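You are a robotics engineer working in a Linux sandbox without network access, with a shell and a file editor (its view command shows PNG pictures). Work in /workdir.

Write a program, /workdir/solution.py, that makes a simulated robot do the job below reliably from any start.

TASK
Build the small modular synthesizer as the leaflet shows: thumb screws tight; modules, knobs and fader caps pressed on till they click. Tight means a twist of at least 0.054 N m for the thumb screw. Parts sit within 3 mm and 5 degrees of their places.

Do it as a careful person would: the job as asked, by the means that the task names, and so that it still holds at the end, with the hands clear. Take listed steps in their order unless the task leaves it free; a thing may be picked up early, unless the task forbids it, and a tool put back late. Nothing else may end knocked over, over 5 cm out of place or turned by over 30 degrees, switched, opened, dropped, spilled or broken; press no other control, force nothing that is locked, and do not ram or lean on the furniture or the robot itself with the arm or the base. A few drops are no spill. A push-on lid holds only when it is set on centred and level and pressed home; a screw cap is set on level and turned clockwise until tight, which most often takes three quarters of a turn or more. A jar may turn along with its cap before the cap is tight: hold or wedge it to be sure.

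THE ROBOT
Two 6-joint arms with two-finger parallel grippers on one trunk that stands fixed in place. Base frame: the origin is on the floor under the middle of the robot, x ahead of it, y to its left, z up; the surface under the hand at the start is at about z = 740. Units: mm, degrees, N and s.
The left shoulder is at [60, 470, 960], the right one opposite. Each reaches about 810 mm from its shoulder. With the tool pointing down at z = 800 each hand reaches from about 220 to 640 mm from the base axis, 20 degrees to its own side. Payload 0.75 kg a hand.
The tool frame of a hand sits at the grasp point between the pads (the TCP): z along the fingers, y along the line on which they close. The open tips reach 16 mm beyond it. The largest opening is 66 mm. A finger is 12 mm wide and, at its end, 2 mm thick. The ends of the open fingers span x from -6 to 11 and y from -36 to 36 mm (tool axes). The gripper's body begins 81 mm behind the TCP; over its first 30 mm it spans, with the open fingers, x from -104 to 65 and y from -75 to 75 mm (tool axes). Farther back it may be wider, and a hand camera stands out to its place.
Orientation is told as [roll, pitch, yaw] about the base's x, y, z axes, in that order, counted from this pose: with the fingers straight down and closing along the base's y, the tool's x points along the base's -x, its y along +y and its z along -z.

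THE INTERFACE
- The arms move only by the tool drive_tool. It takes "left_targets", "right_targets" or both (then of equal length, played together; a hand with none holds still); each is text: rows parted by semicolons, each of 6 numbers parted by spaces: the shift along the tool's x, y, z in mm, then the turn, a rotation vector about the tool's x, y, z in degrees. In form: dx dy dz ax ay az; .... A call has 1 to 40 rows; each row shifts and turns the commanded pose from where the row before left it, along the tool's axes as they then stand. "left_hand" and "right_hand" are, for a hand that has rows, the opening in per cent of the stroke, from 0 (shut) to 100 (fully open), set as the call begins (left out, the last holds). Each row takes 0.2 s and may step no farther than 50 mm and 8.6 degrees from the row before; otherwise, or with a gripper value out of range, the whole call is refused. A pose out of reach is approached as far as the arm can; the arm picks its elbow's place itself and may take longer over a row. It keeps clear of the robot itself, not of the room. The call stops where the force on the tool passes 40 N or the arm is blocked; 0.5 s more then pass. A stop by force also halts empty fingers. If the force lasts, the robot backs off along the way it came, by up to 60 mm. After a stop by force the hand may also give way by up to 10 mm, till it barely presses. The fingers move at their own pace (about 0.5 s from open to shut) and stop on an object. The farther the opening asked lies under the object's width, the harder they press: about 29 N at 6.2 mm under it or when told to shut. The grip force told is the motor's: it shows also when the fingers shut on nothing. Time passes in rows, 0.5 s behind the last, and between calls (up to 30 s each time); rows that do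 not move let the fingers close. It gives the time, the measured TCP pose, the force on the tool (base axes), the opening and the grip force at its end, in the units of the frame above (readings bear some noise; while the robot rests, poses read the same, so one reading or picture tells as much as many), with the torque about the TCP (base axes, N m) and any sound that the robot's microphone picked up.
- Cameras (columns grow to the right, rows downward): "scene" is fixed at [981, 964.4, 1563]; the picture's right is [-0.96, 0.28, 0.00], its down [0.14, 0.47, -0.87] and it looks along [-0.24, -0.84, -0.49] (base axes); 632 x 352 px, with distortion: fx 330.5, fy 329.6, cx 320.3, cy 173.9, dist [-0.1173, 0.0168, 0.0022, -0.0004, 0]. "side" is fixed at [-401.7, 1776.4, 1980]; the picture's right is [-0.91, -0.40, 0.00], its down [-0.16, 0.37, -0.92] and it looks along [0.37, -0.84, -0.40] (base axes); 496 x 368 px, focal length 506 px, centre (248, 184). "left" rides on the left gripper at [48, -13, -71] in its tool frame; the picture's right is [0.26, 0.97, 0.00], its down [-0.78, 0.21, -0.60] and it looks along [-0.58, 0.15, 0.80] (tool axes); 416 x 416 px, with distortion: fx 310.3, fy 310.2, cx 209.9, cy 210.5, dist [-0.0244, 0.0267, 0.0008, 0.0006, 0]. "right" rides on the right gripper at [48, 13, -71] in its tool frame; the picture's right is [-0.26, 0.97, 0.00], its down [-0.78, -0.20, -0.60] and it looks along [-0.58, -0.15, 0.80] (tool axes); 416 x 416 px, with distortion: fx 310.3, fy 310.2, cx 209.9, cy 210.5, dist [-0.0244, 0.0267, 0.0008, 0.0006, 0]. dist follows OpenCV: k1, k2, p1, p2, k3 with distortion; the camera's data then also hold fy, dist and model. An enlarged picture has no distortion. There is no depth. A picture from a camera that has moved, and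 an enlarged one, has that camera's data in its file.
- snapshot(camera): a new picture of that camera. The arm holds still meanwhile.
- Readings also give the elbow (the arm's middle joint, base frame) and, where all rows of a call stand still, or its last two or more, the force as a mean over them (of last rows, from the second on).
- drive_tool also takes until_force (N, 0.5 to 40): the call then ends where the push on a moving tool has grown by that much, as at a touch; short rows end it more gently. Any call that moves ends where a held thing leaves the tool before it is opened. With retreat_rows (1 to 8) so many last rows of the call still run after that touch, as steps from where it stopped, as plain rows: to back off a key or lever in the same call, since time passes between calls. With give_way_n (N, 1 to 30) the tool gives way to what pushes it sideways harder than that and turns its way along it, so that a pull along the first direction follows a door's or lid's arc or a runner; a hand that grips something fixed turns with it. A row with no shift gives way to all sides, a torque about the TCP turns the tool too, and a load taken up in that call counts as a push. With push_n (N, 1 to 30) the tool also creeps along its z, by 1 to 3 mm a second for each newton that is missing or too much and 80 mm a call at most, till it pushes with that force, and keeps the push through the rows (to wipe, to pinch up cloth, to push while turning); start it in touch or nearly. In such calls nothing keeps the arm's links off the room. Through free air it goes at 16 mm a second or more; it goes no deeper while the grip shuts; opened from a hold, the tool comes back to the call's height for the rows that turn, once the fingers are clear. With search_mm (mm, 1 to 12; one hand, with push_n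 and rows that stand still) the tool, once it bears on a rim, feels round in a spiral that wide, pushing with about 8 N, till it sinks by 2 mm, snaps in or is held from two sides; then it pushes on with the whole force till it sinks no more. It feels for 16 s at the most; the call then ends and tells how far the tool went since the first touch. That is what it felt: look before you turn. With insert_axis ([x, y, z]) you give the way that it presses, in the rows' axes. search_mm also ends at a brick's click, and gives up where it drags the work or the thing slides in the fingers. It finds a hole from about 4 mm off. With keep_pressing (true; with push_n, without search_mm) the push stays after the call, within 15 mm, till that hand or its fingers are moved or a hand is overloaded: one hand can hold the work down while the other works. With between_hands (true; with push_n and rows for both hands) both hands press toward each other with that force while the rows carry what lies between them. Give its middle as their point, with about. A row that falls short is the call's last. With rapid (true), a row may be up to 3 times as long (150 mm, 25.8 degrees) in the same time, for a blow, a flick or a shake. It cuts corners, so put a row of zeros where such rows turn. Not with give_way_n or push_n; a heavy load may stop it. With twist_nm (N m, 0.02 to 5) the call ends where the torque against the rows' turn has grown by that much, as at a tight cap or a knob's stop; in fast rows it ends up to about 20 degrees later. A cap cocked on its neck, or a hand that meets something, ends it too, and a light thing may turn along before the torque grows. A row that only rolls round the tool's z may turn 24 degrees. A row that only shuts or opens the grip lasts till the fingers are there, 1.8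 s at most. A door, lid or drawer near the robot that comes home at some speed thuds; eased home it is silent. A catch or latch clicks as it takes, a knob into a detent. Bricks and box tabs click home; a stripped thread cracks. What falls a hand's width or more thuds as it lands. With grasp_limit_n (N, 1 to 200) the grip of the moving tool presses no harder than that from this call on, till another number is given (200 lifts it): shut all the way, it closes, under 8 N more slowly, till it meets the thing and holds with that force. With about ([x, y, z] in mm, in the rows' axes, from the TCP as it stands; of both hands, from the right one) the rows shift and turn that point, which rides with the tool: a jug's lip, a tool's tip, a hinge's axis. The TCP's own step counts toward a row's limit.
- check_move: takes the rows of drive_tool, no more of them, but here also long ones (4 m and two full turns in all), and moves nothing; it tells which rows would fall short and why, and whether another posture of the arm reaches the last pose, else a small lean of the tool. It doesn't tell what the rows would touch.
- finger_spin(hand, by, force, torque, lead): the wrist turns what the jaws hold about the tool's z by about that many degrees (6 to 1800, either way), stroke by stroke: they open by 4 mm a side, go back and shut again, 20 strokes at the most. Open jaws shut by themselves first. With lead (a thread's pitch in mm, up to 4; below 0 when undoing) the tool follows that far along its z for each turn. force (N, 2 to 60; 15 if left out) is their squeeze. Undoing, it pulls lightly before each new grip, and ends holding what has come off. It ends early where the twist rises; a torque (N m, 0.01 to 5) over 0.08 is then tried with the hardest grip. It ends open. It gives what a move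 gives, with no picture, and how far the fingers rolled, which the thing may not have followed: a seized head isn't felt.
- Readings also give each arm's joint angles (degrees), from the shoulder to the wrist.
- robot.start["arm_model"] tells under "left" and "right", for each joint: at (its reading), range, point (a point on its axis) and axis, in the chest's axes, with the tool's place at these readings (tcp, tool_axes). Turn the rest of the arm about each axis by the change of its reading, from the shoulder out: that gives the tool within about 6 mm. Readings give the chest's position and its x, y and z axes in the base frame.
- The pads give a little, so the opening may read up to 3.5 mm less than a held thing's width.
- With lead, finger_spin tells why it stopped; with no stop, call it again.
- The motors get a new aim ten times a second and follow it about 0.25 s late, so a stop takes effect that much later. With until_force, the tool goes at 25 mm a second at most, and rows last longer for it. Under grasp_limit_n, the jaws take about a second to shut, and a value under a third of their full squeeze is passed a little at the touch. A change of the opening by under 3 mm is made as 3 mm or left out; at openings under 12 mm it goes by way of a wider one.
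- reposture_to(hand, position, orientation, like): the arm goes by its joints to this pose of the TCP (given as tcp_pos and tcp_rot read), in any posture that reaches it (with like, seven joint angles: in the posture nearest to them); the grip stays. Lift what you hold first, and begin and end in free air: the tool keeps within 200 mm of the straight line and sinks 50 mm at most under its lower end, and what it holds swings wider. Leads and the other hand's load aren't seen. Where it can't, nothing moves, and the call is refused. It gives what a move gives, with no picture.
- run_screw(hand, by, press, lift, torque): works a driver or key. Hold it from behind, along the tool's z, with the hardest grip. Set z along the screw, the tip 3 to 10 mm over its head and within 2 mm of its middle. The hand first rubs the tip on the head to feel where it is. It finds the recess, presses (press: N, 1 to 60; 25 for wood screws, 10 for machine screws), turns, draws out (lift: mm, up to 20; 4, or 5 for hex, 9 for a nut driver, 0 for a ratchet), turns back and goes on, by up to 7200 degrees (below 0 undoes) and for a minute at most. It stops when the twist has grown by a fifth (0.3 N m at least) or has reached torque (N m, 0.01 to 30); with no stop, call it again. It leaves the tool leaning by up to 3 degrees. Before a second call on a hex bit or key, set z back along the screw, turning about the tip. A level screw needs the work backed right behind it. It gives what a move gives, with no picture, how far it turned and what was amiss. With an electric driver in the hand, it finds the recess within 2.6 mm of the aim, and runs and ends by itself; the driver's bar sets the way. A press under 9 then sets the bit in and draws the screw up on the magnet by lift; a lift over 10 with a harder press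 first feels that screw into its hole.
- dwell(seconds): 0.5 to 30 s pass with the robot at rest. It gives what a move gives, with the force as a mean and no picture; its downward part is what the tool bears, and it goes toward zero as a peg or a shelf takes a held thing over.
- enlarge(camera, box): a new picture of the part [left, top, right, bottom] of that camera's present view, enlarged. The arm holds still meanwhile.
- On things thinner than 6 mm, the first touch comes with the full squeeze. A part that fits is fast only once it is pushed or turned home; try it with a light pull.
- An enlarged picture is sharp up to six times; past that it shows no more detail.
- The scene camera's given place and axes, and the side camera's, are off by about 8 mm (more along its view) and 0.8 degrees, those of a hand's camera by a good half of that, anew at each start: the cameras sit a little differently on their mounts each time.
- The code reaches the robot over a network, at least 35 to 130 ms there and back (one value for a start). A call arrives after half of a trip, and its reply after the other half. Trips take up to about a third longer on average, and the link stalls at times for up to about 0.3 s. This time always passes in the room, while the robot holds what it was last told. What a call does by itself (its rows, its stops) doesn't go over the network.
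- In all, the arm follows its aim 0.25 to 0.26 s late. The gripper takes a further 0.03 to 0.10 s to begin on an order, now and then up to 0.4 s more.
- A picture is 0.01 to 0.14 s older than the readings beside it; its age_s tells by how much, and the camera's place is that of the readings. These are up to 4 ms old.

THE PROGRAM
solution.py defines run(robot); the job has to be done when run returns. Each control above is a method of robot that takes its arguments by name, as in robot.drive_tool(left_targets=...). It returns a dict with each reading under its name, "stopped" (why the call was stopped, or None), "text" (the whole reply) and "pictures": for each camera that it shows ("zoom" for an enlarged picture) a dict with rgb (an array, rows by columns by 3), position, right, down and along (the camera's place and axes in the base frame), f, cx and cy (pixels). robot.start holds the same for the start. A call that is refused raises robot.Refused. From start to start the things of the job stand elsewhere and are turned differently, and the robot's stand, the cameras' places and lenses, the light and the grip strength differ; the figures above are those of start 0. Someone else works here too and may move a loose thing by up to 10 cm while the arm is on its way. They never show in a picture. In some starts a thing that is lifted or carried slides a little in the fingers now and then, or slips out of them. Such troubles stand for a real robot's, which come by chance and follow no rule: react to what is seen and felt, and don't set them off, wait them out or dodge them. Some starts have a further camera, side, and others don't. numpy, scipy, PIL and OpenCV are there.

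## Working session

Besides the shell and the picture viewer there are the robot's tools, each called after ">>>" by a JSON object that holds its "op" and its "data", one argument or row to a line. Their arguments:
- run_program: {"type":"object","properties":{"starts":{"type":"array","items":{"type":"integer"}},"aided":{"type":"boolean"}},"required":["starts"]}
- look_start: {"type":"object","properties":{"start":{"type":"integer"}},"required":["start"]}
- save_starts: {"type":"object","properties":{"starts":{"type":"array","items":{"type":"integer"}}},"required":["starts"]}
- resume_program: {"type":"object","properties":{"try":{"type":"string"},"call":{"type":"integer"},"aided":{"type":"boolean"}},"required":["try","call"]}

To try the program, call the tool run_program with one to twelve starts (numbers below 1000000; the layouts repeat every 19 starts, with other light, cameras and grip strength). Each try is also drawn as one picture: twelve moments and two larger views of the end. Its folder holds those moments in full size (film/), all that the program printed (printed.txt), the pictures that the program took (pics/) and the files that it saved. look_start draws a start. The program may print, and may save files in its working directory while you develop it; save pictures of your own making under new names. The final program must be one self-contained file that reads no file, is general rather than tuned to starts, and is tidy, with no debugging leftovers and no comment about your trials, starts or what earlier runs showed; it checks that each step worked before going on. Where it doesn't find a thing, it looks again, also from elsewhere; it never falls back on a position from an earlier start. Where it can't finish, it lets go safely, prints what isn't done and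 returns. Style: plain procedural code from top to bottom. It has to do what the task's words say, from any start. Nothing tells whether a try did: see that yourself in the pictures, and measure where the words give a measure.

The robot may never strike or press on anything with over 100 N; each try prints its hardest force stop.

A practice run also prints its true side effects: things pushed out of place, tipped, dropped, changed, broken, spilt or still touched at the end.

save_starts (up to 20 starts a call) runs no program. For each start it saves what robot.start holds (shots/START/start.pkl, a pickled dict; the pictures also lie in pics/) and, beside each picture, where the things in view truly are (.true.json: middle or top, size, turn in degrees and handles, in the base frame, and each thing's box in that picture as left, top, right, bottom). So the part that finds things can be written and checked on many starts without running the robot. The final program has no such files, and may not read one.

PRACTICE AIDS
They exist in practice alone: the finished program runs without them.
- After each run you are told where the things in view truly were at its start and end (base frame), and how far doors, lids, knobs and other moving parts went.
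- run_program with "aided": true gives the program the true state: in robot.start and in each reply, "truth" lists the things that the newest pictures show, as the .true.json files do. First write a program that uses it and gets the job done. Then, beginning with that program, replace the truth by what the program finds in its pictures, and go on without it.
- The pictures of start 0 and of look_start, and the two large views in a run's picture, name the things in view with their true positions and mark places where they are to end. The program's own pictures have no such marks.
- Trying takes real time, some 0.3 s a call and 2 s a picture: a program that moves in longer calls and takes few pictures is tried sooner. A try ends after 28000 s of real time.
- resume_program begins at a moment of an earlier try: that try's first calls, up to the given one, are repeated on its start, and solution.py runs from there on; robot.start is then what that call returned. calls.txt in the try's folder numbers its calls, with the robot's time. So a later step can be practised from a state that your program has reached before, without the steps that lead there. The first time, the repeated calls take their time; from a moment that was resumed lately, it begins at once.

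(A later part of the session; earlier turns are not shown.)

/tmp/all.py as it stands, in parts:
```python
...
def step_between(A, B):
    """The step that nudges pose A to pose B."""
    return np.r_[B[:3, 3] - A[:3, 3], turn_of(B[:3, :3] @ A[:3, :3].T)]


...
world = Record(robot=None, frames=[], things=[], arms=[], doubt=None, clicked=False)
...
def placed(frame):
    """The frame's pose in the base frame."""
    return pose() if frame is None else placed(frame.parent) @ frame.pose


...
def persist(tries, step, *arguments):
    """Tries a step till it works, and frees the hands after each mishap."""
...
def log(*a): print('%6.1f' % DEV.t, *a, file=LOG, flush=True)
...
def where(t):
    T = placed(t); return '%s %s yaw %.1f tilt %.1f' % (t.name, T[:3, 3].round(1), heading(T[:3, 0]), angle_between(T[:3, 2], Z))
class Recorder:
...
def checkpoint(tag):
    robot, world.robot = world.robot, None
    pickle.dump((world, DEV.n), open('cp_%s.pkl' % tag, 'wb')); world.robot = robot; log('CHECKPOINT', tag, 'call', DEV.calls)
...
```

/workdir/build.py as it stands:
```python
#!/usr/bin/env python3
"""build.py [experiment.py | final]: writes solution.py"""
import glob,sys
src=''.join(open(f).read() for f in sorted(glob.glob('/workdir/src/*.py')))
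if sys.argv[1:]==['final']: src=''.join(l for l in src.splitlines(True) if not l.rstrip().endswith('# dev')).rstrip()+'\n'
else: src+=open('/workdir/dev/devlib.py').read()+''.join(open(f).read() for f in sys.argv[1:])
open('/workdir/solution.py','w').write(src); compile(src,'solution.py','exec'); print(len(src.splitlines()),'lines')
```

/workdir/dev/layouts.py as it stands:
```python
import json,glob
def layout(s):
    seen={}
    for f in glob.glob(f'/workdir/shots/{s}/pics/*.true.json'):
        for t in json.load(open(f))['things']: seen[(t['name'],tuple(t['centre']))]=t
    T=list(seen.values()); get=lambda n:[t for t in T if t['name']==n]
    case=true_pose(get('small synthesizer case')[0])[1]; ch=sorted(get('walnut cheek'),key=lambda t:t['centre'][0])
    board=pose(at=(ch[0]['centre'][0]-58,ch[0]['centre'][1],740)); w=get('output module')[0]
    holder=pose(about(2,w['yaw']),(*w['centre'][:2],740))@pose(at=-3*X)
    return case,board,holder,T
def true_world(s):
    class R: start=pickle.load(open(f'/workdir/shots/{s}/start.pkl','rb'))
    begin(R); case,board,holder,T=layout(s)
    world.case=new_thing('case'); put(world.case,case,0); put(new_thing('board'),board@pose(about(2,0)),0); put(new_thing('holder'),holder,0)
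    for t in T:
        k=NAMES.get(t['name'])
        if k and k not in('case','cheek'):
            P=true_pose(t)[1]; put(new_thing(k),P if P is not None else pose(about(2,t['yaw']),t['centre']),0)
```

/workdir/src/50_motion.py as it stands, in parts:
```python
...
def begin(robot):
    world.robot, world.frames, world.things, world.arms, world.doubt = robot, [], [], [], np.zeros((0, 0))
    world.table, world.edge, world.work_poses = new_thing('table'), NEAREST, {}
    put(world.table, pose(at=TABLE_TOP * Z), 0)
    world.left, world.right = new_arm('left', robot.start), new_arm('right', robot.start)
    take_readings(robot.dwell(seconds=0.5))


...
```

```bash
cd /workdir && cat src/90_job.py src/65_survey.py
```

```text
# ---------------------------------------------------------------- the job

PRESS_POINTS = {'cheek': (0, 0, 23), 'module': (0, 3, 0), 'white module': (0, 18, 0), 'knob': (0, 0, 8), 'cap': (0, 0, 8)}


def leaflet_steps():
    """Each part with its seat on the case, in the leaflet's order."""
    steps = [('cheek', pose(at=(141 * s, 0, 31))) for s in (1, -1)]
    steps += [(colour + ' module', module_seat(colour)) for colour in MODULES]
    steps += [('screw', module_seat(colour) @ pose(at=(0, SCREW_Y, 8.5))) for colour in MODULES]
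    for colour in sorted(MODULES, key=lambda colour: colour == 'green'):
        steps += [('cap' if colour == 'green' else colour + ' knob', module_seat(colour) @ pose(at=(0, y, 10))) for y in MODULES[colour][2]]
    return steps


def sits(thing, seat, height):
    """Whether a thing is known to be on a seat, no higher than that over it."""
    shift = off_seat(thing, world.case, seat)[:3]
    return thing.known and norm(shift[:2]) < 3 and shift[2] < height and angle_between(placed(thing)[:3, 2], Z) < 3 + 150 / extent(thing)


def next_carry(things, seat):
    """The handiest of some like things, and how to carry it toward a seat. If none can be grasped, one is drawn clear."""
    goal = placed(world.case) @ seat
    found = sorted((thing for thing in things if thing.known), key=lambda thing: norm((placed(thing) - goal)[:3, 3]) - 500 * placed(thing)[2, 2])
    for thing in found:
        put(thing, rested(scenery(surroundings([thing])), thing, placed(thing), 4.5), leeway(thing, 0.7))
        carry = plan(thing, goal)
        if carry:
            return thing, carry
    if not found:
        raise Mishap(f'no {things[0].name} is found')
    drag_clear(found[0])
    raise Mishap(f"the {things[0].name} couldn't be grasped where it lay")


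def find_lost(things):
    find_moved()
    for thing in things:
        if not thing.known:
            find_again(thing)


def fetch(things, seat):
    """Gets one of some like things into a hand, grasped so that it can go on a seat; on the way it may be set down."""
    for _ in range(8):
        thing, carry = next_carry(things, seat)
        target = inv(placed(world.case)) @ carry.target
        if pick_up(thing, carry):
            if carry.final:
                return thing, carry, target
            set_down(carry.arm, carry.target, carry.release)
            things = [thing]
        find_lost(things)
    raise Mishap(f"the {things[0].name} can't be turned the right way")


def set_on(things, seat):
    """Sets one of some like things on a seat, unless one is there already, and gives that one."""
    case, height = world.case, MOUTHS[things[0].family] - 2
    find_lost(things)
    for thing in things:
        thing.seat = None
        if sits(thing, seat, height):
            return thing
    thing, carry, target = fetch(things, seat)
    if not insert(carry.arm, case, target):
        raise Mishap(f"the {thing.name} doesn't go in")
    if thing.family in ('knob', 'cap'):
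        push(carry.arm, 16, thing.pose[:3, 3])
    let_go(carry.arm, carry.release)
    put(thing, placed(case) @ shifted(target, 5 * Z * (thing.family == 'screw')), leeway(thing, 1), case)
    loosen(case, leeway(case, 1))
    thing.known = watch(carry.arm, thing) or world.clicked
    log('LEFT', thing.name, off_seat(thing, case, target), world.clicked)  # dev
    find_moved()
    if not (world.clicked or sits(thing, seat, height) or find_again(thing) and sits(thing, seat, height)):
        raise Mishap(f"the {thing.name} isn't on its seat")
    return thing


def install(kind, seat):
    """Sets a loose thing of a kind on its seat and makes it fast. From then on it is a part of the case."""
    case = world.case
    thing = set_on([thing for thing in named(kind) if thing.seat is None or thing.seat is seat], seat)
    put(thing, placed(thing), leeway(thing, 1), case)
    thing.seat, point = seat, PRESS_POINTS.get(kind, PRESS_POINTS.get(thing.family))
    if kind == 'screw':
        fast = tighten(thing) and sits(thing, seat, 3)
    elif kind == 'cheek':
        fast = abs(press(apply(seat, point), 12)) < 4
    else:
        for most in (30, 33):
            if not world.clicked:
                press(apply(seat, point), most)
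        fast = world.clicked
    thing.known = False
    if not fast:
        raise Mishap(f"the {kind} isn't fast")
    case.shape = joined(case.shape, thing.shape, seat[:3, 3])


def move_case(goal):
    find_moved()
    if norm(step_between(placed(world.case), goal)) > 20 and not in_the_way(goal):
        drag_case(goal)


def bring_case_near(for_modules):
    """Slides the case to where it is best worked on, unless it still is there."""
    find_moved()
    if for_modules not in world.work_poses or norm(step_between(placed(world.case), world.work_poses[for_modules])) > 35:
        world.work_poses[for_modules] = work_pose(for_modules)
        move_case(world.work_poses[for_modules])


def free_hand(arm):
    """Puts back what the hand still holds, opens it and lifts it clear."""
    thing = arm.holds
    if thing and arm.width < 2:
        put(thing, placed(thing), 0)
        arm.holds, thing.known = None, False
    drive(arm, [arm.links.angles])
    if arm.holds:
        rise(arm, 35)
        set_down(arm, arm.taken_from, arm.width + 9)
        thing.known = False
    elif placed(arm.tool)[2, 3] < SAFE_HEIGHT:
        set_grip(arm, arm.width + 9)
        rise(arm, 50)


def works(step, *arguments):
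    """Carries out a step and tells whether it went without a mishap."""
    try:
        step(*arguments)
    except (Mishap, world.robot.Refused) as trouble:
        print('Mishap:', trouble)
        log('MISHAP', trouble)  # dev
        return False
    return True


def persist(tries, step, *arguments):
    """Tries a step till it works, and frees the hands after each mishap."""
    for _ in range(tries):
        if works(step, *arguments):
            return True
        for arm in world.arms:
            any(works(free_hand, arm) for _ in range(3))
    return False


def assemble(steps):
    """Takes steps off the list as they are done, till one doesn't work in several tries."""
    failures = 0
    while steps and failures < (3 if world.case.missed else 7):
        kind, seat = steps[0]
        log('STEP', 20 - len(steps), kind)  # dev
        if kind != 'cheek':
            persist(2, bring_case_near, kind.endswith('module'))
        failures = 0 if persist(1, install, kind, seat) else failures + 1
        if not failures:
            del steps[0]
            checkpoint('s%d' % (20 - len(steps)))  # dev


def run(robot):
    steps = leaflet_steps()
    for _ in range(3):
        begin(robot)
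        if persist(1, survey):
            world.home = placed(world.case)
            checkpoint('survey')  # dev
            assemble(steps)
            break
    finish(steps)


def finish(steps):
    """Puts the synthesizer back where the case stood, takes the hands away and tells what is left to do."""
    if all(kind != 'cheek' for kind, _ in steps):
        persist(3, move_case, world.home)
    for arm in world.arms:
        persist(2, park, arm)
    print('Not done: ' + ', '.join(kind for kind, _ in steps) if steps else 'The synthesizer is built.')
# ---------------------------------------------------------------- looking round the table

OVERVIEW = 380.0  # distance of the camera for a wide view


def slanted(bearing, lean=30):
    return about(2, bearing) @ about(1, lean) @ Z


def look(arm, point, distance=OVERVIEW, direction=Z, size=None):
    """Aims the camera, takes a picture and updates the model from it."""
    park(other_arm(arm))
    aim_camera(arm, point, distance, direction)
    view = picture(arm) if size is None else picture(arm, point, size)
    observe(view)
    log_view(view, 'look')  # dev
    return frozen(view)


def table_spots(arm):
    """Points whose wide views cover an arm's half of the table."""
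    return [np.array([x, y * arm.out, TABLE_TOP]) for x, y in ((450, 250), (320, 330), (570, 330), (320, 120), (520, 60), (430, 470))]


def learn_fingers(arm):
    """Finds how the camera sits on the hand, from the fingers at two openings. In the mean of several views
    only they stay sharp. Gives some wide views of the table's middle."""
    wide, narrow = [], []
    for x, y in ((330, 400), (420, 250), (300, 150), (450, 60), (330, -20), (470, -30)):
        aim_camera(arm, np.array([x, y * arm.out, TABLE_TOP]), OVERVIEW)
        wide.append((picture(arm), arm.width))
        set_grip(arm, 20)
        narrow.append((picture(arm), arm.width))
    saved, fits = belief(), []
    for depth in (-7, 0, 7):
        restore(saved)
        arm.camera.pose, support = arm.camera.pose @ pose(at=depth * Z), 0
        for views, widths in (zip(*narrow), zip(*wide)):
            set_fingers(arm, np.mean(widths))
            blend = Record(**{**vars(views[0]), 'rgb': np.mean([view.rgb for view in views], 0), 'fingers': {}})
            fit(blend, arm.fingers, things=[world.table, *arm.fingers])
            support += sum(finger.support or 0 for finger in arm.fingers)
        fits.append((support, belief()))
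        log('fingers', arm.name, depth, round(support, 2), arm.camera.pose[:3, 3])  # dev
    restore(max(fits, key=lambda one: one[0])[1])
    set_fingers(arm, narrow[-1][1])
    return [frozen(view) for view, _ in wide[3:]]


def learn_joints(arm):
    """Finds the errors of an arm's readings from views of the case from several sides."""
    supports = []
    for along, distance, bearing, lean in ((0, 380, 0, 0), (0, 330, 180, 30), (-40, 280, 90, 35), (40, 280, 135, 15), (-80, 240, -90, 10)):
        aim_camera(arm, apply(placed(world.case), (along * arm.out, 0, 30)), distance, slanted(bearing * arm.out, lean))
        view = picture(arm)
        fit(view, landmarks(), 10, picture_shift(view))
        log_view(view, 'joints')  # dev
        supports.append(world.case.support or 0)
    return min(supports) > 0.6


def find_case(arm, views):
    """Finds the case with an arm whose errors aren't known yet, and learns them on it."""
    case, middle = world.case, np.array([430, 0, TABLE_TOP])
    for view in views:
        for options in sightings(evidence(view, case), case, middle, 300, 2)[:1]:
            saved = belief()
            aim_camera(arm, apply(options[0], 30 * Z), OVERVIEW + 40)
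            near = picture(arm)
            clues = evidence(frozen(near), case)
            options = sum(sightings(clues, case, options[0][:3, 3], 120, 2), options[:1])
            put(case, best_pose(case, [clues], options).pose, leeway(case, 80))
            fit(near, [case], 8)
            if learn_joints(arm):
                return True
            restore(saved)
            case.known = False
    return False


def shows_colour(thing, all_clues, T):
    """Whether a knob's coloured top shows in one of the views."""
    for clues in all_clues:
        pixels, paint = outline(clues, thing, T, 2)
        top = paint == clues.key
        if top.sum() > 0.08 * len(top) and looked_up(clues.maps, clues.key, pixels[top]) > 0.15:
            return True
    return False


def shows_holes(all_clues, T):
    """Above or below 0 as the views show dowel holes, or none, in the underside of a cheek at T."""
    score, patch = 0, np.insert(grid(np.arange(-3.5, 4), np.arange(-4, 5)).reshape(-1, 2), 2, -23, 1)
    for view in (clues.view for clues in all_clues):
        if -T[:3, 2] @ unit(view.camera[:3, 3] - apply(T, -23 * Z)) > 0.2:
            pixels = project(view, apply(T, np.array([patch + y * Y for y in (-45, 45, -25, 0, 25)])))
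            light = np.log(colours_at(view.rgb, pixels).mean(-1) + 12).min(1)
            score += np.clip(np.median(light[2:]) - light[:2].max(), 0, 0.3) - 0.15
    log('holes', heading(T[:3, 2]).round(), round(score, 2))  # dev
    return score


def examine(arm, thing, T):
    """Looks closely, from two or three sides, for the thing near pose T, and takes it to be there if it fits."""
    size, point, all_clues, options = extent(thing), T[:3, 3], [], [T]
    thing.known, thing.missed, bearing = False, False, heading(arm.shoulder[:3, 3] - point)
    sides = [slanted(bearing + 60, 25), slanted(bearing - 60, 30)]
    for side in sides:
        all_clues.append(evidence(look(arm, point, max(200 + size, 2.2 * size), side, 30 + 3.2 * size), thing))
        options += sum(sightings(all_clues[-1], thing, point, 10 + size / 2, 1), [])
        if len(all_clues) < 2:
            continue
        best = best_pose(thing, all_clues, options)
        sunk = thing.family == 'screw' and clearance(all_clues[0].scene, best.pose[:3, 3]) < 3.5
        if sunk or best.area < 0.08 or best.support < (0.44 if thing.family == 'screw' else 0.52):
            return False
        rivals = [other for other in world.things
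                  if other.family == thing.family == 'knob' and other.name != thing.name and not other.known and other.seat is None]
        if abs(best.pose[2, 2]) < 0.7 and len(sides) < 4 and max(best.pose[:3, 2] @ one for one in sides) < 0.45:
            sides.append(slanted(heading(best.pose[:3, 2]), 45))
            options = [best.pose]
        elif thing.family == 'cheek':
            put(thing, max(best.pose @ pose(about(0, (0, 180))), key=lambda T: shows_holes(all_clues, T)), leeway(thing, 1.5))
        elif not rivals or shows_colour(thing, all_clues, best.pose):
            put(thing, best.pose, leeway(thing, 0.7 + size / 100))
    return thing.known


def find(arm, thing, views, plainly=False, first=()):
    """Searches for a thing in the wide views at hand, then in new ones, which are added to them.
    With plainly, it only tries the first views and what clearly shows in them."""
    spots, tried = [*first, *table_spots(arm)], []
    for k in range(2 if plainly else 2 * len(spots)):
        spot = spots[k % len(spots)]
        if k == len(views):
            views.append(look(arm, spot, OVERVIEW, slanted(100 * k, 25 * (k >= len(spots)))))
        if thing.family not in FURNISHINGS:
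            find_moved()
        clues = evidence(views[k], thing)
        for options in sightings(clues, thing, spot, 240)[:2]:
            point = options[0][:3, 3]
            if plainly and thing.family == 'knob' and not shows_colour(thing, [clues], options[0]):
                continue
            if point[0] > world.edge and all(norm(point - other) > extent(thing) for other in tried):
                tried.append(point)
                if examine(arm, thing, options[0]):
                    return True
    return False


def nearest_arm(point):
    return min(world.arms, key=lambda arm: norm(arm.shoulder[:3, 3] - point))


def find_again(thing):
    """Looks for a thing where it was last, then around there, then on all of the table."""
    T = placed(thing)
    arm = nearest_arm(T[:3, 3])
    last = [T[:3, 3]] if T[0, 3] > world.edge else []
    return (last and examine(arm, thing, T)) or find(arm, thing, [], first=last) or find(other_arm(arm), thing, [])


def find_moved():
    """Looks for the furnishings that were missed at their places. What stood on one is taken to have gone along."""
    for base in [thing for thing in world.things if thing.family in FURNISHINGS and thing.missed]:
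        outer = base.shape['corners'][0].max(0)[:2]
        load = [thing for thing in known_things([world.table]) if thing.parent is None and thing.family not in FURNISHINGS
                and np.all(abs((inv(placed(base)) @ placed(thing))[:2, 3]) < outer)]
        for thing in load:
            put(thing, placed(thing), 0, base)
        found = find_again(base)
        log('FOUND AGAIN', found, where(base))  # dev
        for thing in load:
            put(thing, placed(thing), leeway(thing, 1.5))
        base.known, base.missed = True, base is world.case and not found
    if world.case.missed:
        raise Mishap('the case is lost')


def find_table_edge(views):
    """The table's near edge is where, with nothing on it, its top sharply ends against the darker floor."""
    trials, ys, scores = grid(np.arange(130, 400, 2.0), np.arange(-0.06, 0.061, 0.006)).reshape(-1, 2), np.arange(-350, 351, 10), 0
    lines = np.stack(np.broadcast_arrays(trials[:, :1] + trials[:, 1:] * ys, ys, TABLE_TOP), -1)
    for view in views:
        scene, light = scene_of(known_things(), view), np.log(cv2.blur(view.rgb.mean(-1), (3, 3)) + 12)
        first = rendered(view, scene, grid(np.arange(0, view.size[0], 4), np.arange(0, view.size[1], 4)))[1]
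        bare = cv2.resize(cv2.erode(np.float32(scene['paint'][first] == PAINTS.index('table')), np.ones((5, 5))), tuple(view.size))
        inner, outer = (project(view, lines + 4 * s * X) for s in (1, -1))
        contrast = np.clip((colours_at(light, inner) - colours_at(light, outer)) / 0.2 - 0.5, 0, 1) * in_picture(view, outer)
        scores = scores + np.sum(contrast * (colours_at(bare * likeness(view)[PAINTS.index('table')], inner) > 0.3), 1)
    middle, slant = trials[scores.argmax()]
    world.edge = max(middle + 200 * abs(slant), NEAREST)
    log('edge', middle, round(slant, 3), scores.max(), scores[abs(trials[:, 0] - middle) > 25].max())  # dev
    return scores.max() > 15


def find_leaflet(views):
    """The leaflet only has to be kept clear of. Around it all is warmer in colour or darker."""
    border = np.r_[np.linspace((-200, -96, 1), (200, -96, 1), 24), *(np.linspace((210 * s, -91, 10), (210 * s, 30, 250), 12) for s in SIGNS)]
    outward = np.repeat([-Y, -X, X], [24, 12, 12], 0)
    best = np.array([720.0, 0, -90])
    for stride in (1, 0.3):
        trials = best + stride * np.array(list(itertools.product(range(-90, 91, 10), range(-200, 201, 20), range(-24, 25, 3))))
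        poses, scores = pose(about(2, trials[:, 2]), trials * [1, 1, 0] + TABLE_TOP * Z), 0
        for view in views:
            pixels = [project(view, apply(poses, border + s * 11 * stride * outward)) for s in (1, -1)]
            change = np.subtract(*(colours_at(np.log(cv2.blur(view.rgb, (3, 3)) + 12), side) for side in pixels))
            contrast = np.maximum((change[..., 0] - change[..., 2]) / 0.12 * (change[..., 2] < 0.3), -change[..., 2] / 0.8)
            scores = scores + np.mean(np.clip(contrast, 0, 1) * in_picture(view, pixels[0]), 1)
        best = trials[scores.argmax()]
    put(new_thing('leaflet'), poses[scores.argmax()], 0)
    log('leaflet', best, scores.max())  # dev
    return scores.max() > 0.8


def find_holder(arm):
    """The holder is under those modules that lie level and in line."""
    holder = new_thing('holder')
    poses = np.array([placed(thing) for thing in known_things() if thing.family == 'module'] or [pose()])
    T = poses[np.argmin(cdist(poses[:, :3, 3], poses[:, :3, 3]).sum(1))]
    T = pose(about(2, heading(T[:3, 0])), (*T[:2, 3], TABLE_TOP))
    if not examine(arm, holder, T):
        put(holder, T, leeway(holder, 5))


def survey():
    """Learns the arms' errors and finds every thing."""
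    left, right = world.left, world.right
    world.case = new_thing('case')
    park(right)
    if not find_case(left, learn_fingers(left)):
        raise Mishap('the case is not found')
    if not find_leaflet([look(left, np.array([600, y, TABLE_TOP]), 480, slanted(180, 30)) for y in (-100, 130)]):
        raise Mishap('the leaflet is not found')
    views = []
    for colour in MODULES:
        find(left, new_thing(colour + ' module'), views)
    find_holder(left)
    park(left)
    learn_fingers(right)
    if not learn_joints(right):
        raise Mishap('the two arms see the case at different places')
    views = []
    if not find(right, new_thing('board'), views):
        raise Mishap('the board is not found')
    if not find_table_edge([look(right, np.array([260, y, TABLE_TOP]), OVERVIEW, slanted(0, 10)) for y in (-150, 0)]):
        raise Mishap("the table's edge is not found")
    knobs = [colour + ' knob' for colour in MODULES if colour != 'green' for _ in MODULES[colour][2]]
    parts = [new_thing(kind) for kind in ['cheek'] * 2 + knobs + ['cap'] * 2 + ['screw'] * 5]
    for plainly in (True, False):
        for part in parts:
            if not part.known:
                find(right, part, views, plainly and extent(part) < 30)
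```

```bash
cd /workdir && cat > dev/e2.py <<'EOF'


def run(robot):
    import traceback
    robot=Recorder(robot); t0=time.process_time()
    try:
        for _ in range(2):
            begin(robot)
            ok=persist(1, survey); log('survey', ok, time.process_time()-t0)
            if ok: break
        for arm in world.arms: log(arm.name, arm.links.offsets, step_between(arm.shoulder, arm.base.pose))
        for t in world.things: log('THING', t.known, where(t))
        world.home=placed(world.case); checkpoint('survey')
    except Exception: log('CRASH', traceback.format_exc()); raise
EOF
python3 build.py dev/e2.py && cat dev/cmp.py && cat src/80_hands.py
```

```text
2109 lines
import sys
exec(open('/workdir/dev/off.py').read()); exec(open('/workdir/dev/layouts.py').read())
for run in sys.argv[1:]:
    s=int(run.split('start')[1].strip('/'))%19
    from_checkpoint(f'/workdir/runs/{run}/cp_survey.pkl',None)
    case,board,holder,T=layout(s)
    A=case@inv(placed(world.case)); print(run,'layout',s,'frame',step_between(placed(world.case),case))
    used=set()
    for t in T:
        k=NAMES.get(t['name'])
        if not k or k=='case': continue
        c=[(norm((A@placed(x))[:2,3]-t['centre'][:2]),i) for i,x in enumerate(world.things) if x.name==k and x.known]
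        d,i=min(c) if c else (999,-1); used.add(i)
        x=world.things[i]; tl=angle_between(placed(x)[:3,2],Z)
        if d>10 or abs(tl-t['tilt'])>6: print('  BAD',k,t['centre'],'tilt',t['tilt'],'d %.1f'%d,where(x))
    print('  unmatched',[where(x) for i,x in enumerate(world.things) if i not in used and x.name in NAMES.values() and x.name!='case'])
# ---------------------------------------------------------------- handling a thing

MOUTHS = {'cheek': 18, 'module': 12, 'screw': 10, 'knob': 12.5, 'cap': 12.5}  # how far over its seat a part first meets it
SEARCH = [np.zeros(3)] * 3 + [reach * about(2, 140 * k)[:, 0] for k, reach in enumerate(np.linspace(1.2, 2.6, 8))]
PINCH_PLAY = np.array([0.7, 0.3, 0.7, 2, 3, 2])  # how a thing may shift between the fingers


def watch(arm, thing, point=None):
    """Updates the model from a picture taken where the arm is, a close one of a small thing or of a point.
    Tells whether the thing may be where it is thought to be."""
    view = picture(arm, placed(thing)[:3, 3] if extent(thing) < 30 else point, 90)
    observe(view)
    for doubted in poorly_seen([world.case] + [thing] * (thing is not world.case), 0.66):
        refit(view, doubted)
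    log_watch(arm, thing, view)  # dev
    return not thing.missed


def watch_case(arm, point=None):
    loosen(world.case, leeway(world.case, 1.5))
    if not watch(arm, world.case, point):
        raise Mishap('the case has moved')


def close_in(arm, T, distances, way=Z):
    for distance in distances:
        nudge(arm, shifted(T, distance * way))
        if bears(arm):
            return
    creep(arm, T, 1.2, tries=3)


def rise(arm, height):
    glide(arm, shifted(placed(arm.tool), height * Z))


def pick_up(thing, carry):
    """Grasps and lifts a thing as planned. Gives False, with nothing touched, if the plan has to be made anew."""
    arm, way = carry.arm, way_out(carry.tool)
    thing.pose = before = min(thing.pose @ twins(thing.family), key=lambda T: norm(step_between(T @ carry.grasp, carry.tool)[3:]))
    park(other_arm(arm))
    travel(arm, shifted(carry.tool, 45 * way), carry.opening)
    loosen(thing, leeway(thing, 1) * [1, 1, 0.3, 0.3, 0.3, 1])
    thing.known = watch(arm, thing)
    moved = step_between(before, placed(thing)) * (1 if extent(thing) > 30 else [1, 1, 1, 0, 0, 1])
    if not thing.known or norm(moved * [1, 1, 1, 0.5, 0.5, 0.5]) > 6:
        return False
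    close_in(arm, nudged(before, moved) @ inv(before) @ carry.tool, (30, 19, 9, 0), way)
    set_grip(arm, 0)
    log('GRIP', thing.name, arm.width, carry.width, miss_of(arm, nudged(before, moved) @ inv(before) @ carry.tool))  # dev
    if not -4 < arm.width - carry.width < 2.5:
        thing.known = False
        raise Mishap(f'the grasp of the {thing.name} failed')
    pinch = inv(placed(arm.tool)) @ placed(thing) @ carry.grasp @ pose(at=TIP)
    squared = nudged(pinch, np.r_[-Y * pinch[1, 3], np.cross(pinch[:3, 1], Y) / DEG])
    put(thing, placed(arm.tool) @ squared @ inv(carry.grasp @ pose(at=TIP)), PINCH_PLAY, arm.tool)
    arm.holds, arm.taken_from = thing, placed(thing)
    watch(arm, thing)
    rise(arm, 40)
    world.clicked = False
    return True


def check_hold(arm, play=1.0):
    loosen(arm.holds, play * PINCH_PLAY)
    return watch(arm, arm.holds)


def ease(arm):
    """Takes the pressure off whatever the tool bears on."""
    if bears(arm):
        drive(arm, np.linspace(arm.aim, arm.links.angles, 3)[1:])
    relax(arm)


def let_go(arm, opening):
    ease(arm)
    thing, arm.holds = arm.holds, None
    put(thing, placed(thing), leeway(thing, 1.5))
    set_grip(arm, opening)
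    rise(arm, 45)


def lower(arm, T):
    """Brings the held thing to a pose from above, till it bears on what is under it."""
    thing = arm.holds
    travel(arm, shifted(T @ inv(thing.pose), 25 * Z))
    check_hold(arm)
    for height in (12, *np.arange(4, -12, -2.5)):
        nudge(arm, shifted(T @ inv(thing.pose), height * Z))
        if bears(arm):
            break
    log('LAID', step_between(T, placed(thing)))  # dev


def tool_for(arm, parent, seat, offset):
    """The tool's pose that has the held thing at an offset from its seat on a parent."""
    return placed(parent) @ shifted(seat, offset) @ inv(arm.holds.pose)


def off_seat(thing, parent, seat):
    return step_between(seat, inv(placed(parent)) @ placed(thing))


def peck(arm, parent, seat, offset):
    """Lowers the held thing toward its seat till it bears on something. Tells whether it went in."""
    thing, mouth = arm.holds, MOUTHS[arm.holds.family]
    point = apply(thing.pose, -10 * Z)
    creep(arm, tool_for(arm, parent, seat, offset + (mouth + 3) * Z), 0.7, point, 5)
    height = off_seat(thing, parent, seat)[2]
    while not bears(arm) and height > -8:
        height = min(height, off_seat(thing, parent, seat)[2] + 1) - (2 if height > mouth - 4 else 3.5)
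        nudge(arm, tool_for(arm, parent, seat, offset + height * Z), point)
        log('      rel', off_seat(thing, parent, seat))  # dev
    log('PECK', thing.name, offset, off_seat(thing, parent, seat), arm.force.round())  # dev
    return world.clicked or bears(arm) and off_seat(thing, parent, seat)[2] < mouth - 3.5


def insert(arm, parent, seat):
    """Brings the held thing over its seat and pecks at that, farther and farther around. Tells whether it went in.
    A cheek comes down clear of the case's end wall first."""
    family, doubts = arm.holds.family, 0
    mouth, outward = MOUTHS[family] * Z, 7 * np.sign(seat[0, 3]) * X * (family == 'cheek')
    for _ in range(3):
        travel(arm, tool_for(arm, parent, seat, mouth + 32 * Z + outward))
        loosen(parent, leeway(parent, 1))
        check_hold(arm)
        if not parent.missed:
            break
        find_moved()
    for offset in SEARCH:
        for height, share in ((22, 1), (13, 1), (7, 0.5)) if family == 'cheek' else ((11, 0),):
            nudge(arm, tool_for(arm, parent, seat, mouth + height * Z + share * outward))
        loosen(parent, leeway(parent, 0.5))
        doubts += not check_hold(arm, 0.6) or parent.missed
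        if doubts > 2:
            break
        if peck(arm, parent, seat, offset):
            return True
        nudge(arm, shifted(placed(arm.tool), 7 * Z))
    return False


def set_down(arm, T, opening):
    """Leaves the held thing at a pose for the time being; an upright screw in a hole of the rack."""
    thing, board = arm.holds, named('board')[0]
    if thing.family == 'screw' and T[2, 2] > 0.9:
        insert(arm, board, inv(placed(board)) @ T)
    else:
        lower(arm, T)
    let_go(arm, opening)
    thing.known = watch(arm, thing)


def push(arm, most, point=TIP):
    """Pushes straight down with a point of the tool, harder and harder, till a click or that many newtons."""
    for _ in range(14):
        if world.clicked or arm.force[2] > most or norm(arm.force) > most + 3:
            break
        effect = jacobian(arm.links.angles + arm.links.offsets, point)
        drive(arm, [arm.aim - 3.5 * effect[2] / (1000 * DEG * STIFFNESS)] * 3)


def handiest(tools, costs):
    """The arm and the one of some poses of the tool that cost least. The other arm makes way."""
    side, k = np.unravel_index(costs.argmin(), costs.shape)
    if costs[side, k] == np.inf:
        raise Mishap('no arm reaches the place')
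    park(world.arms[1 - side])
    return world.arms[side], tools[k]


def hover(arm, T, opening):
    """Brings the tool over a pose at the case and looks. Gives that pose as the case is now seen to stand."""
    on_case = inv(placed(world.case)) @ T
    travel(arm, shifted(T, 38 * Z), opening)
    watch_case(arm)
    return placed(world.case) @ on_case


def press(point, most):
    """Presses on a point of the case with the shut fingertips of the arm that reaches it best. Tells how far over it they ended."""
    R = about(2, np.arange(0, 360, 15))[:, None] @ about(0, np.arange(-30, 31, 10)) @ POINTING_DOWN
    tools = placed(world.case) @ pose(R.reshape(-1, 3, 3), point) @ pose(at=-TIP)
    costs = reach_costs(tools, 12) + [np.nan_to_num(norm(angles_for(arm, tools) - arm.links.angles, axis=1)) / 200 for arm in world.arms]
    costs += np.maximum(3 - room(world.left, scenery(surroundings()), shifted(tools, 4 * Z), 0), 0)
    arm, T = handiest(tools, costs)
    T = hover(arm, T, 0)
    close_in(arm, T, (18, 8, 3, *range(0, -10, -2)))
    push(arm, most)
    log('PRESSED', world.clicked, arm.name, miss_of(arm, T), arm.force)  # dev
    height = -miss_of(arm, T)[2]
    ease(arm)
    rise(arm, 40)
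    return height


def drag_clear(thing):
    """Draws a thing that lies too close to others into the open, with the fingertips pressing on its top."""
    T, scene = placed(thing), scenery(surroundings([thing]))
    points = apply(T, thing.shape['marks'][:, :3])
    upper = points[points[:, 2] > points[:, 2].min() + 3]
    ways = about(2, np.arange(0, 360, 15))[:, :, 0]
    way = max(ways, key=lambda way: sum(np.sqrt(clearance(scene, upper + far * way, 12).clip(0)).sum() for far in (5, 10, 18, 28)))
    top, turned = np.array([*T[:2, 3], points[:, 2].max()]), heading(T[:3, 2] if abs(T[2, 2]) < 0.7 else T[:3, 1])
    R = about(2, (turned, turned + 180))[:, None] @ about(1, (-20, 0, 20)) @ POINTING_DOWN
    tools = pose(R.reshape(-1, 3, 3), top) @ pose(at=-TIP)
    arm, tool = handiest(tools, reach_costs(tools, 6) + np.maximum(3 - room(world.left, scene, shifted(tools, 4 * Z), 8), 0))
    travel(arm, shifted(tool, 40 * Z), 25)
    watch(arm, thing)
    set_grip(arm, 8)
    close_in(arm, shifted(tool, (placed(thing) - T)[:3, 3]), (22, 10, 4, 4, *range(2, -6, -2)))
    push(arm, 11)
    log('DRAG', where(thing), way, miss_of(arm, tool), arm.force)  # dev
    step = angles_for(arm, shifted(placed(arm.tool), 20 * way)) - angles_for(arm, placed(arm.tool))
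    thing.known = False
    drive(arm, np.linspace(arm.aim, arm.aim + np.nan_to_num(step), 9)[1:])
    ease(arm)
    rise(arm, 45)


def roll(arm, angle, step=23.5, **options):
    """Turns the wrist alone."""
    return drive(arm, np.linspace(arm.aim, [*arm.aim[:5], angle], int(abs(angle - arm.aim[5]) / step) + 2)[1:], **options)


def stroke(arm, screw, head, slowly):
    """Grips a screw's head and turns it by up to nearly a turn. Tells whether it stopped the wrist or rolled out of the grip."""
    roll(arm, -160)
    put(screw, placed(screw), (0.3, 0.3, 1, 0.5, 0.5, 0), world.case)
    watch_case(arm, placed(screw)[:3, 3])
    axis = np.array([2.6 if slowly else 1.2, 0, TIP[2]])
    level = about(2, heading(-placed(arm.tool)[:3, 0])) @ POINTING_DOWN
    creep(arm, pose(level, apply(placed(world.case), head)) @ pose(at=-axis), 0.8, axis, 4)
    set_grip(arm, 6.5)
    if arm.width < 9.5:
        screw.known = False
        raise Mishap('the screw is not between the fingers')
    reply = roll(arm, -5, 4, twist_nm=0.07) if slowly else roll(arm, 160, twist_nm=0.05)
    resisted = 'torque' in (reply['stopped'] or '') or arm.width < 9.5
    log('STROKE', arm.name, arm.links.angles[5].round(), int(resisted), arm.width, off_seat(screw, world.case, screw.seat))  # dev
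    set_grip(arm, 24)
    return resisted


def tighten(screw):
    """Turns a screw in. Once it resists, two slow strokes have to meet 0.07 N m. Tells whether they did."""
    head = apply(screw.seat, -2 * Z)
    tools = pose(about(2, np.arange(0, 360, 10)) @ POINTING_DOWN, apply(placed(world.case), head) + TIP * Z)
    costs = reach_costs(tools, 0) + [np.nan_to_num(abs(angles_for(arm, tools)[:, 5] + 140)) / 100 + norm(miss_of(arm, tools[0])) / 1500
                                     for arm in world.arms]
    (arm, T), stops = handiest(tools, costs), 0
    close_in(arm, hover(arm, T, 26), (18, 8))
    for _ in range(16):
        stops = stops + 1 if stroke(arm, screw, head, stops > 0) else 0
        if stops == 3:
            break
    rise(arm, 40)
    return stops == 3


def drag_case(goal):
    """Slides the case to a goal, with a hand on each cheek."""
    case, grasps, holds = world.case, grasps_of('cheek'), []
    cheeks = sorted(named('cheek'), key=lambda cheek: cheek.seat[0, 3])
    for side, (arm, cheek) in enumerate(zip(world.arms, cheeks)):
        here, there = (station(cheek, T @ cheek.seat, grasps, 4) for T in (placed(case), goal))
        costs = here.costs[side] + there.costs[side] + 99 * (apply(grasps.poses, TIP)[:, 2] < 14)
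        if costs.min() > 99:
            raise Mishap('the case is out of reach')
        close_in(arm, hover(arm, shifted(here.tools[np.unravel_index(costs.argmin(), costs.shape)], 3 * Z), 27), (22, 10, 0))
        set_grip(arm, 0)
        if arm.width < 12:
            raise Mishap('the grasp of the case failed')
        holds.append(inv(placed(case)) @ placed(arm.tool))
    for T in [*case_way(goal), goal]:
        left, right = (np.linspace(arm.aim, angles_for(arm, T @ hold) + 0.7 * (arm.aim - arm.links.angles), 6)[1:]
                       for arm, hold in zip(world.arms, holds))
        rows, world.right.aim = rows_of(world.right, right), right[-1]
        put(case, T, leeway(case, 8))
        drive(world.left, left, right_targets='; '.join(rows))
        log('   drag', [miss_of(arm, T @ hold) for arm, hold in zip(world.arms, holds)], world.right.force)  # dev
    for arm in world.arms:
        drive(arm, [arm.links.angles])
        set_grip(arm, 27)
        rise(arm, 45)
    look(world.left, goal[:3, 3], 300)
```

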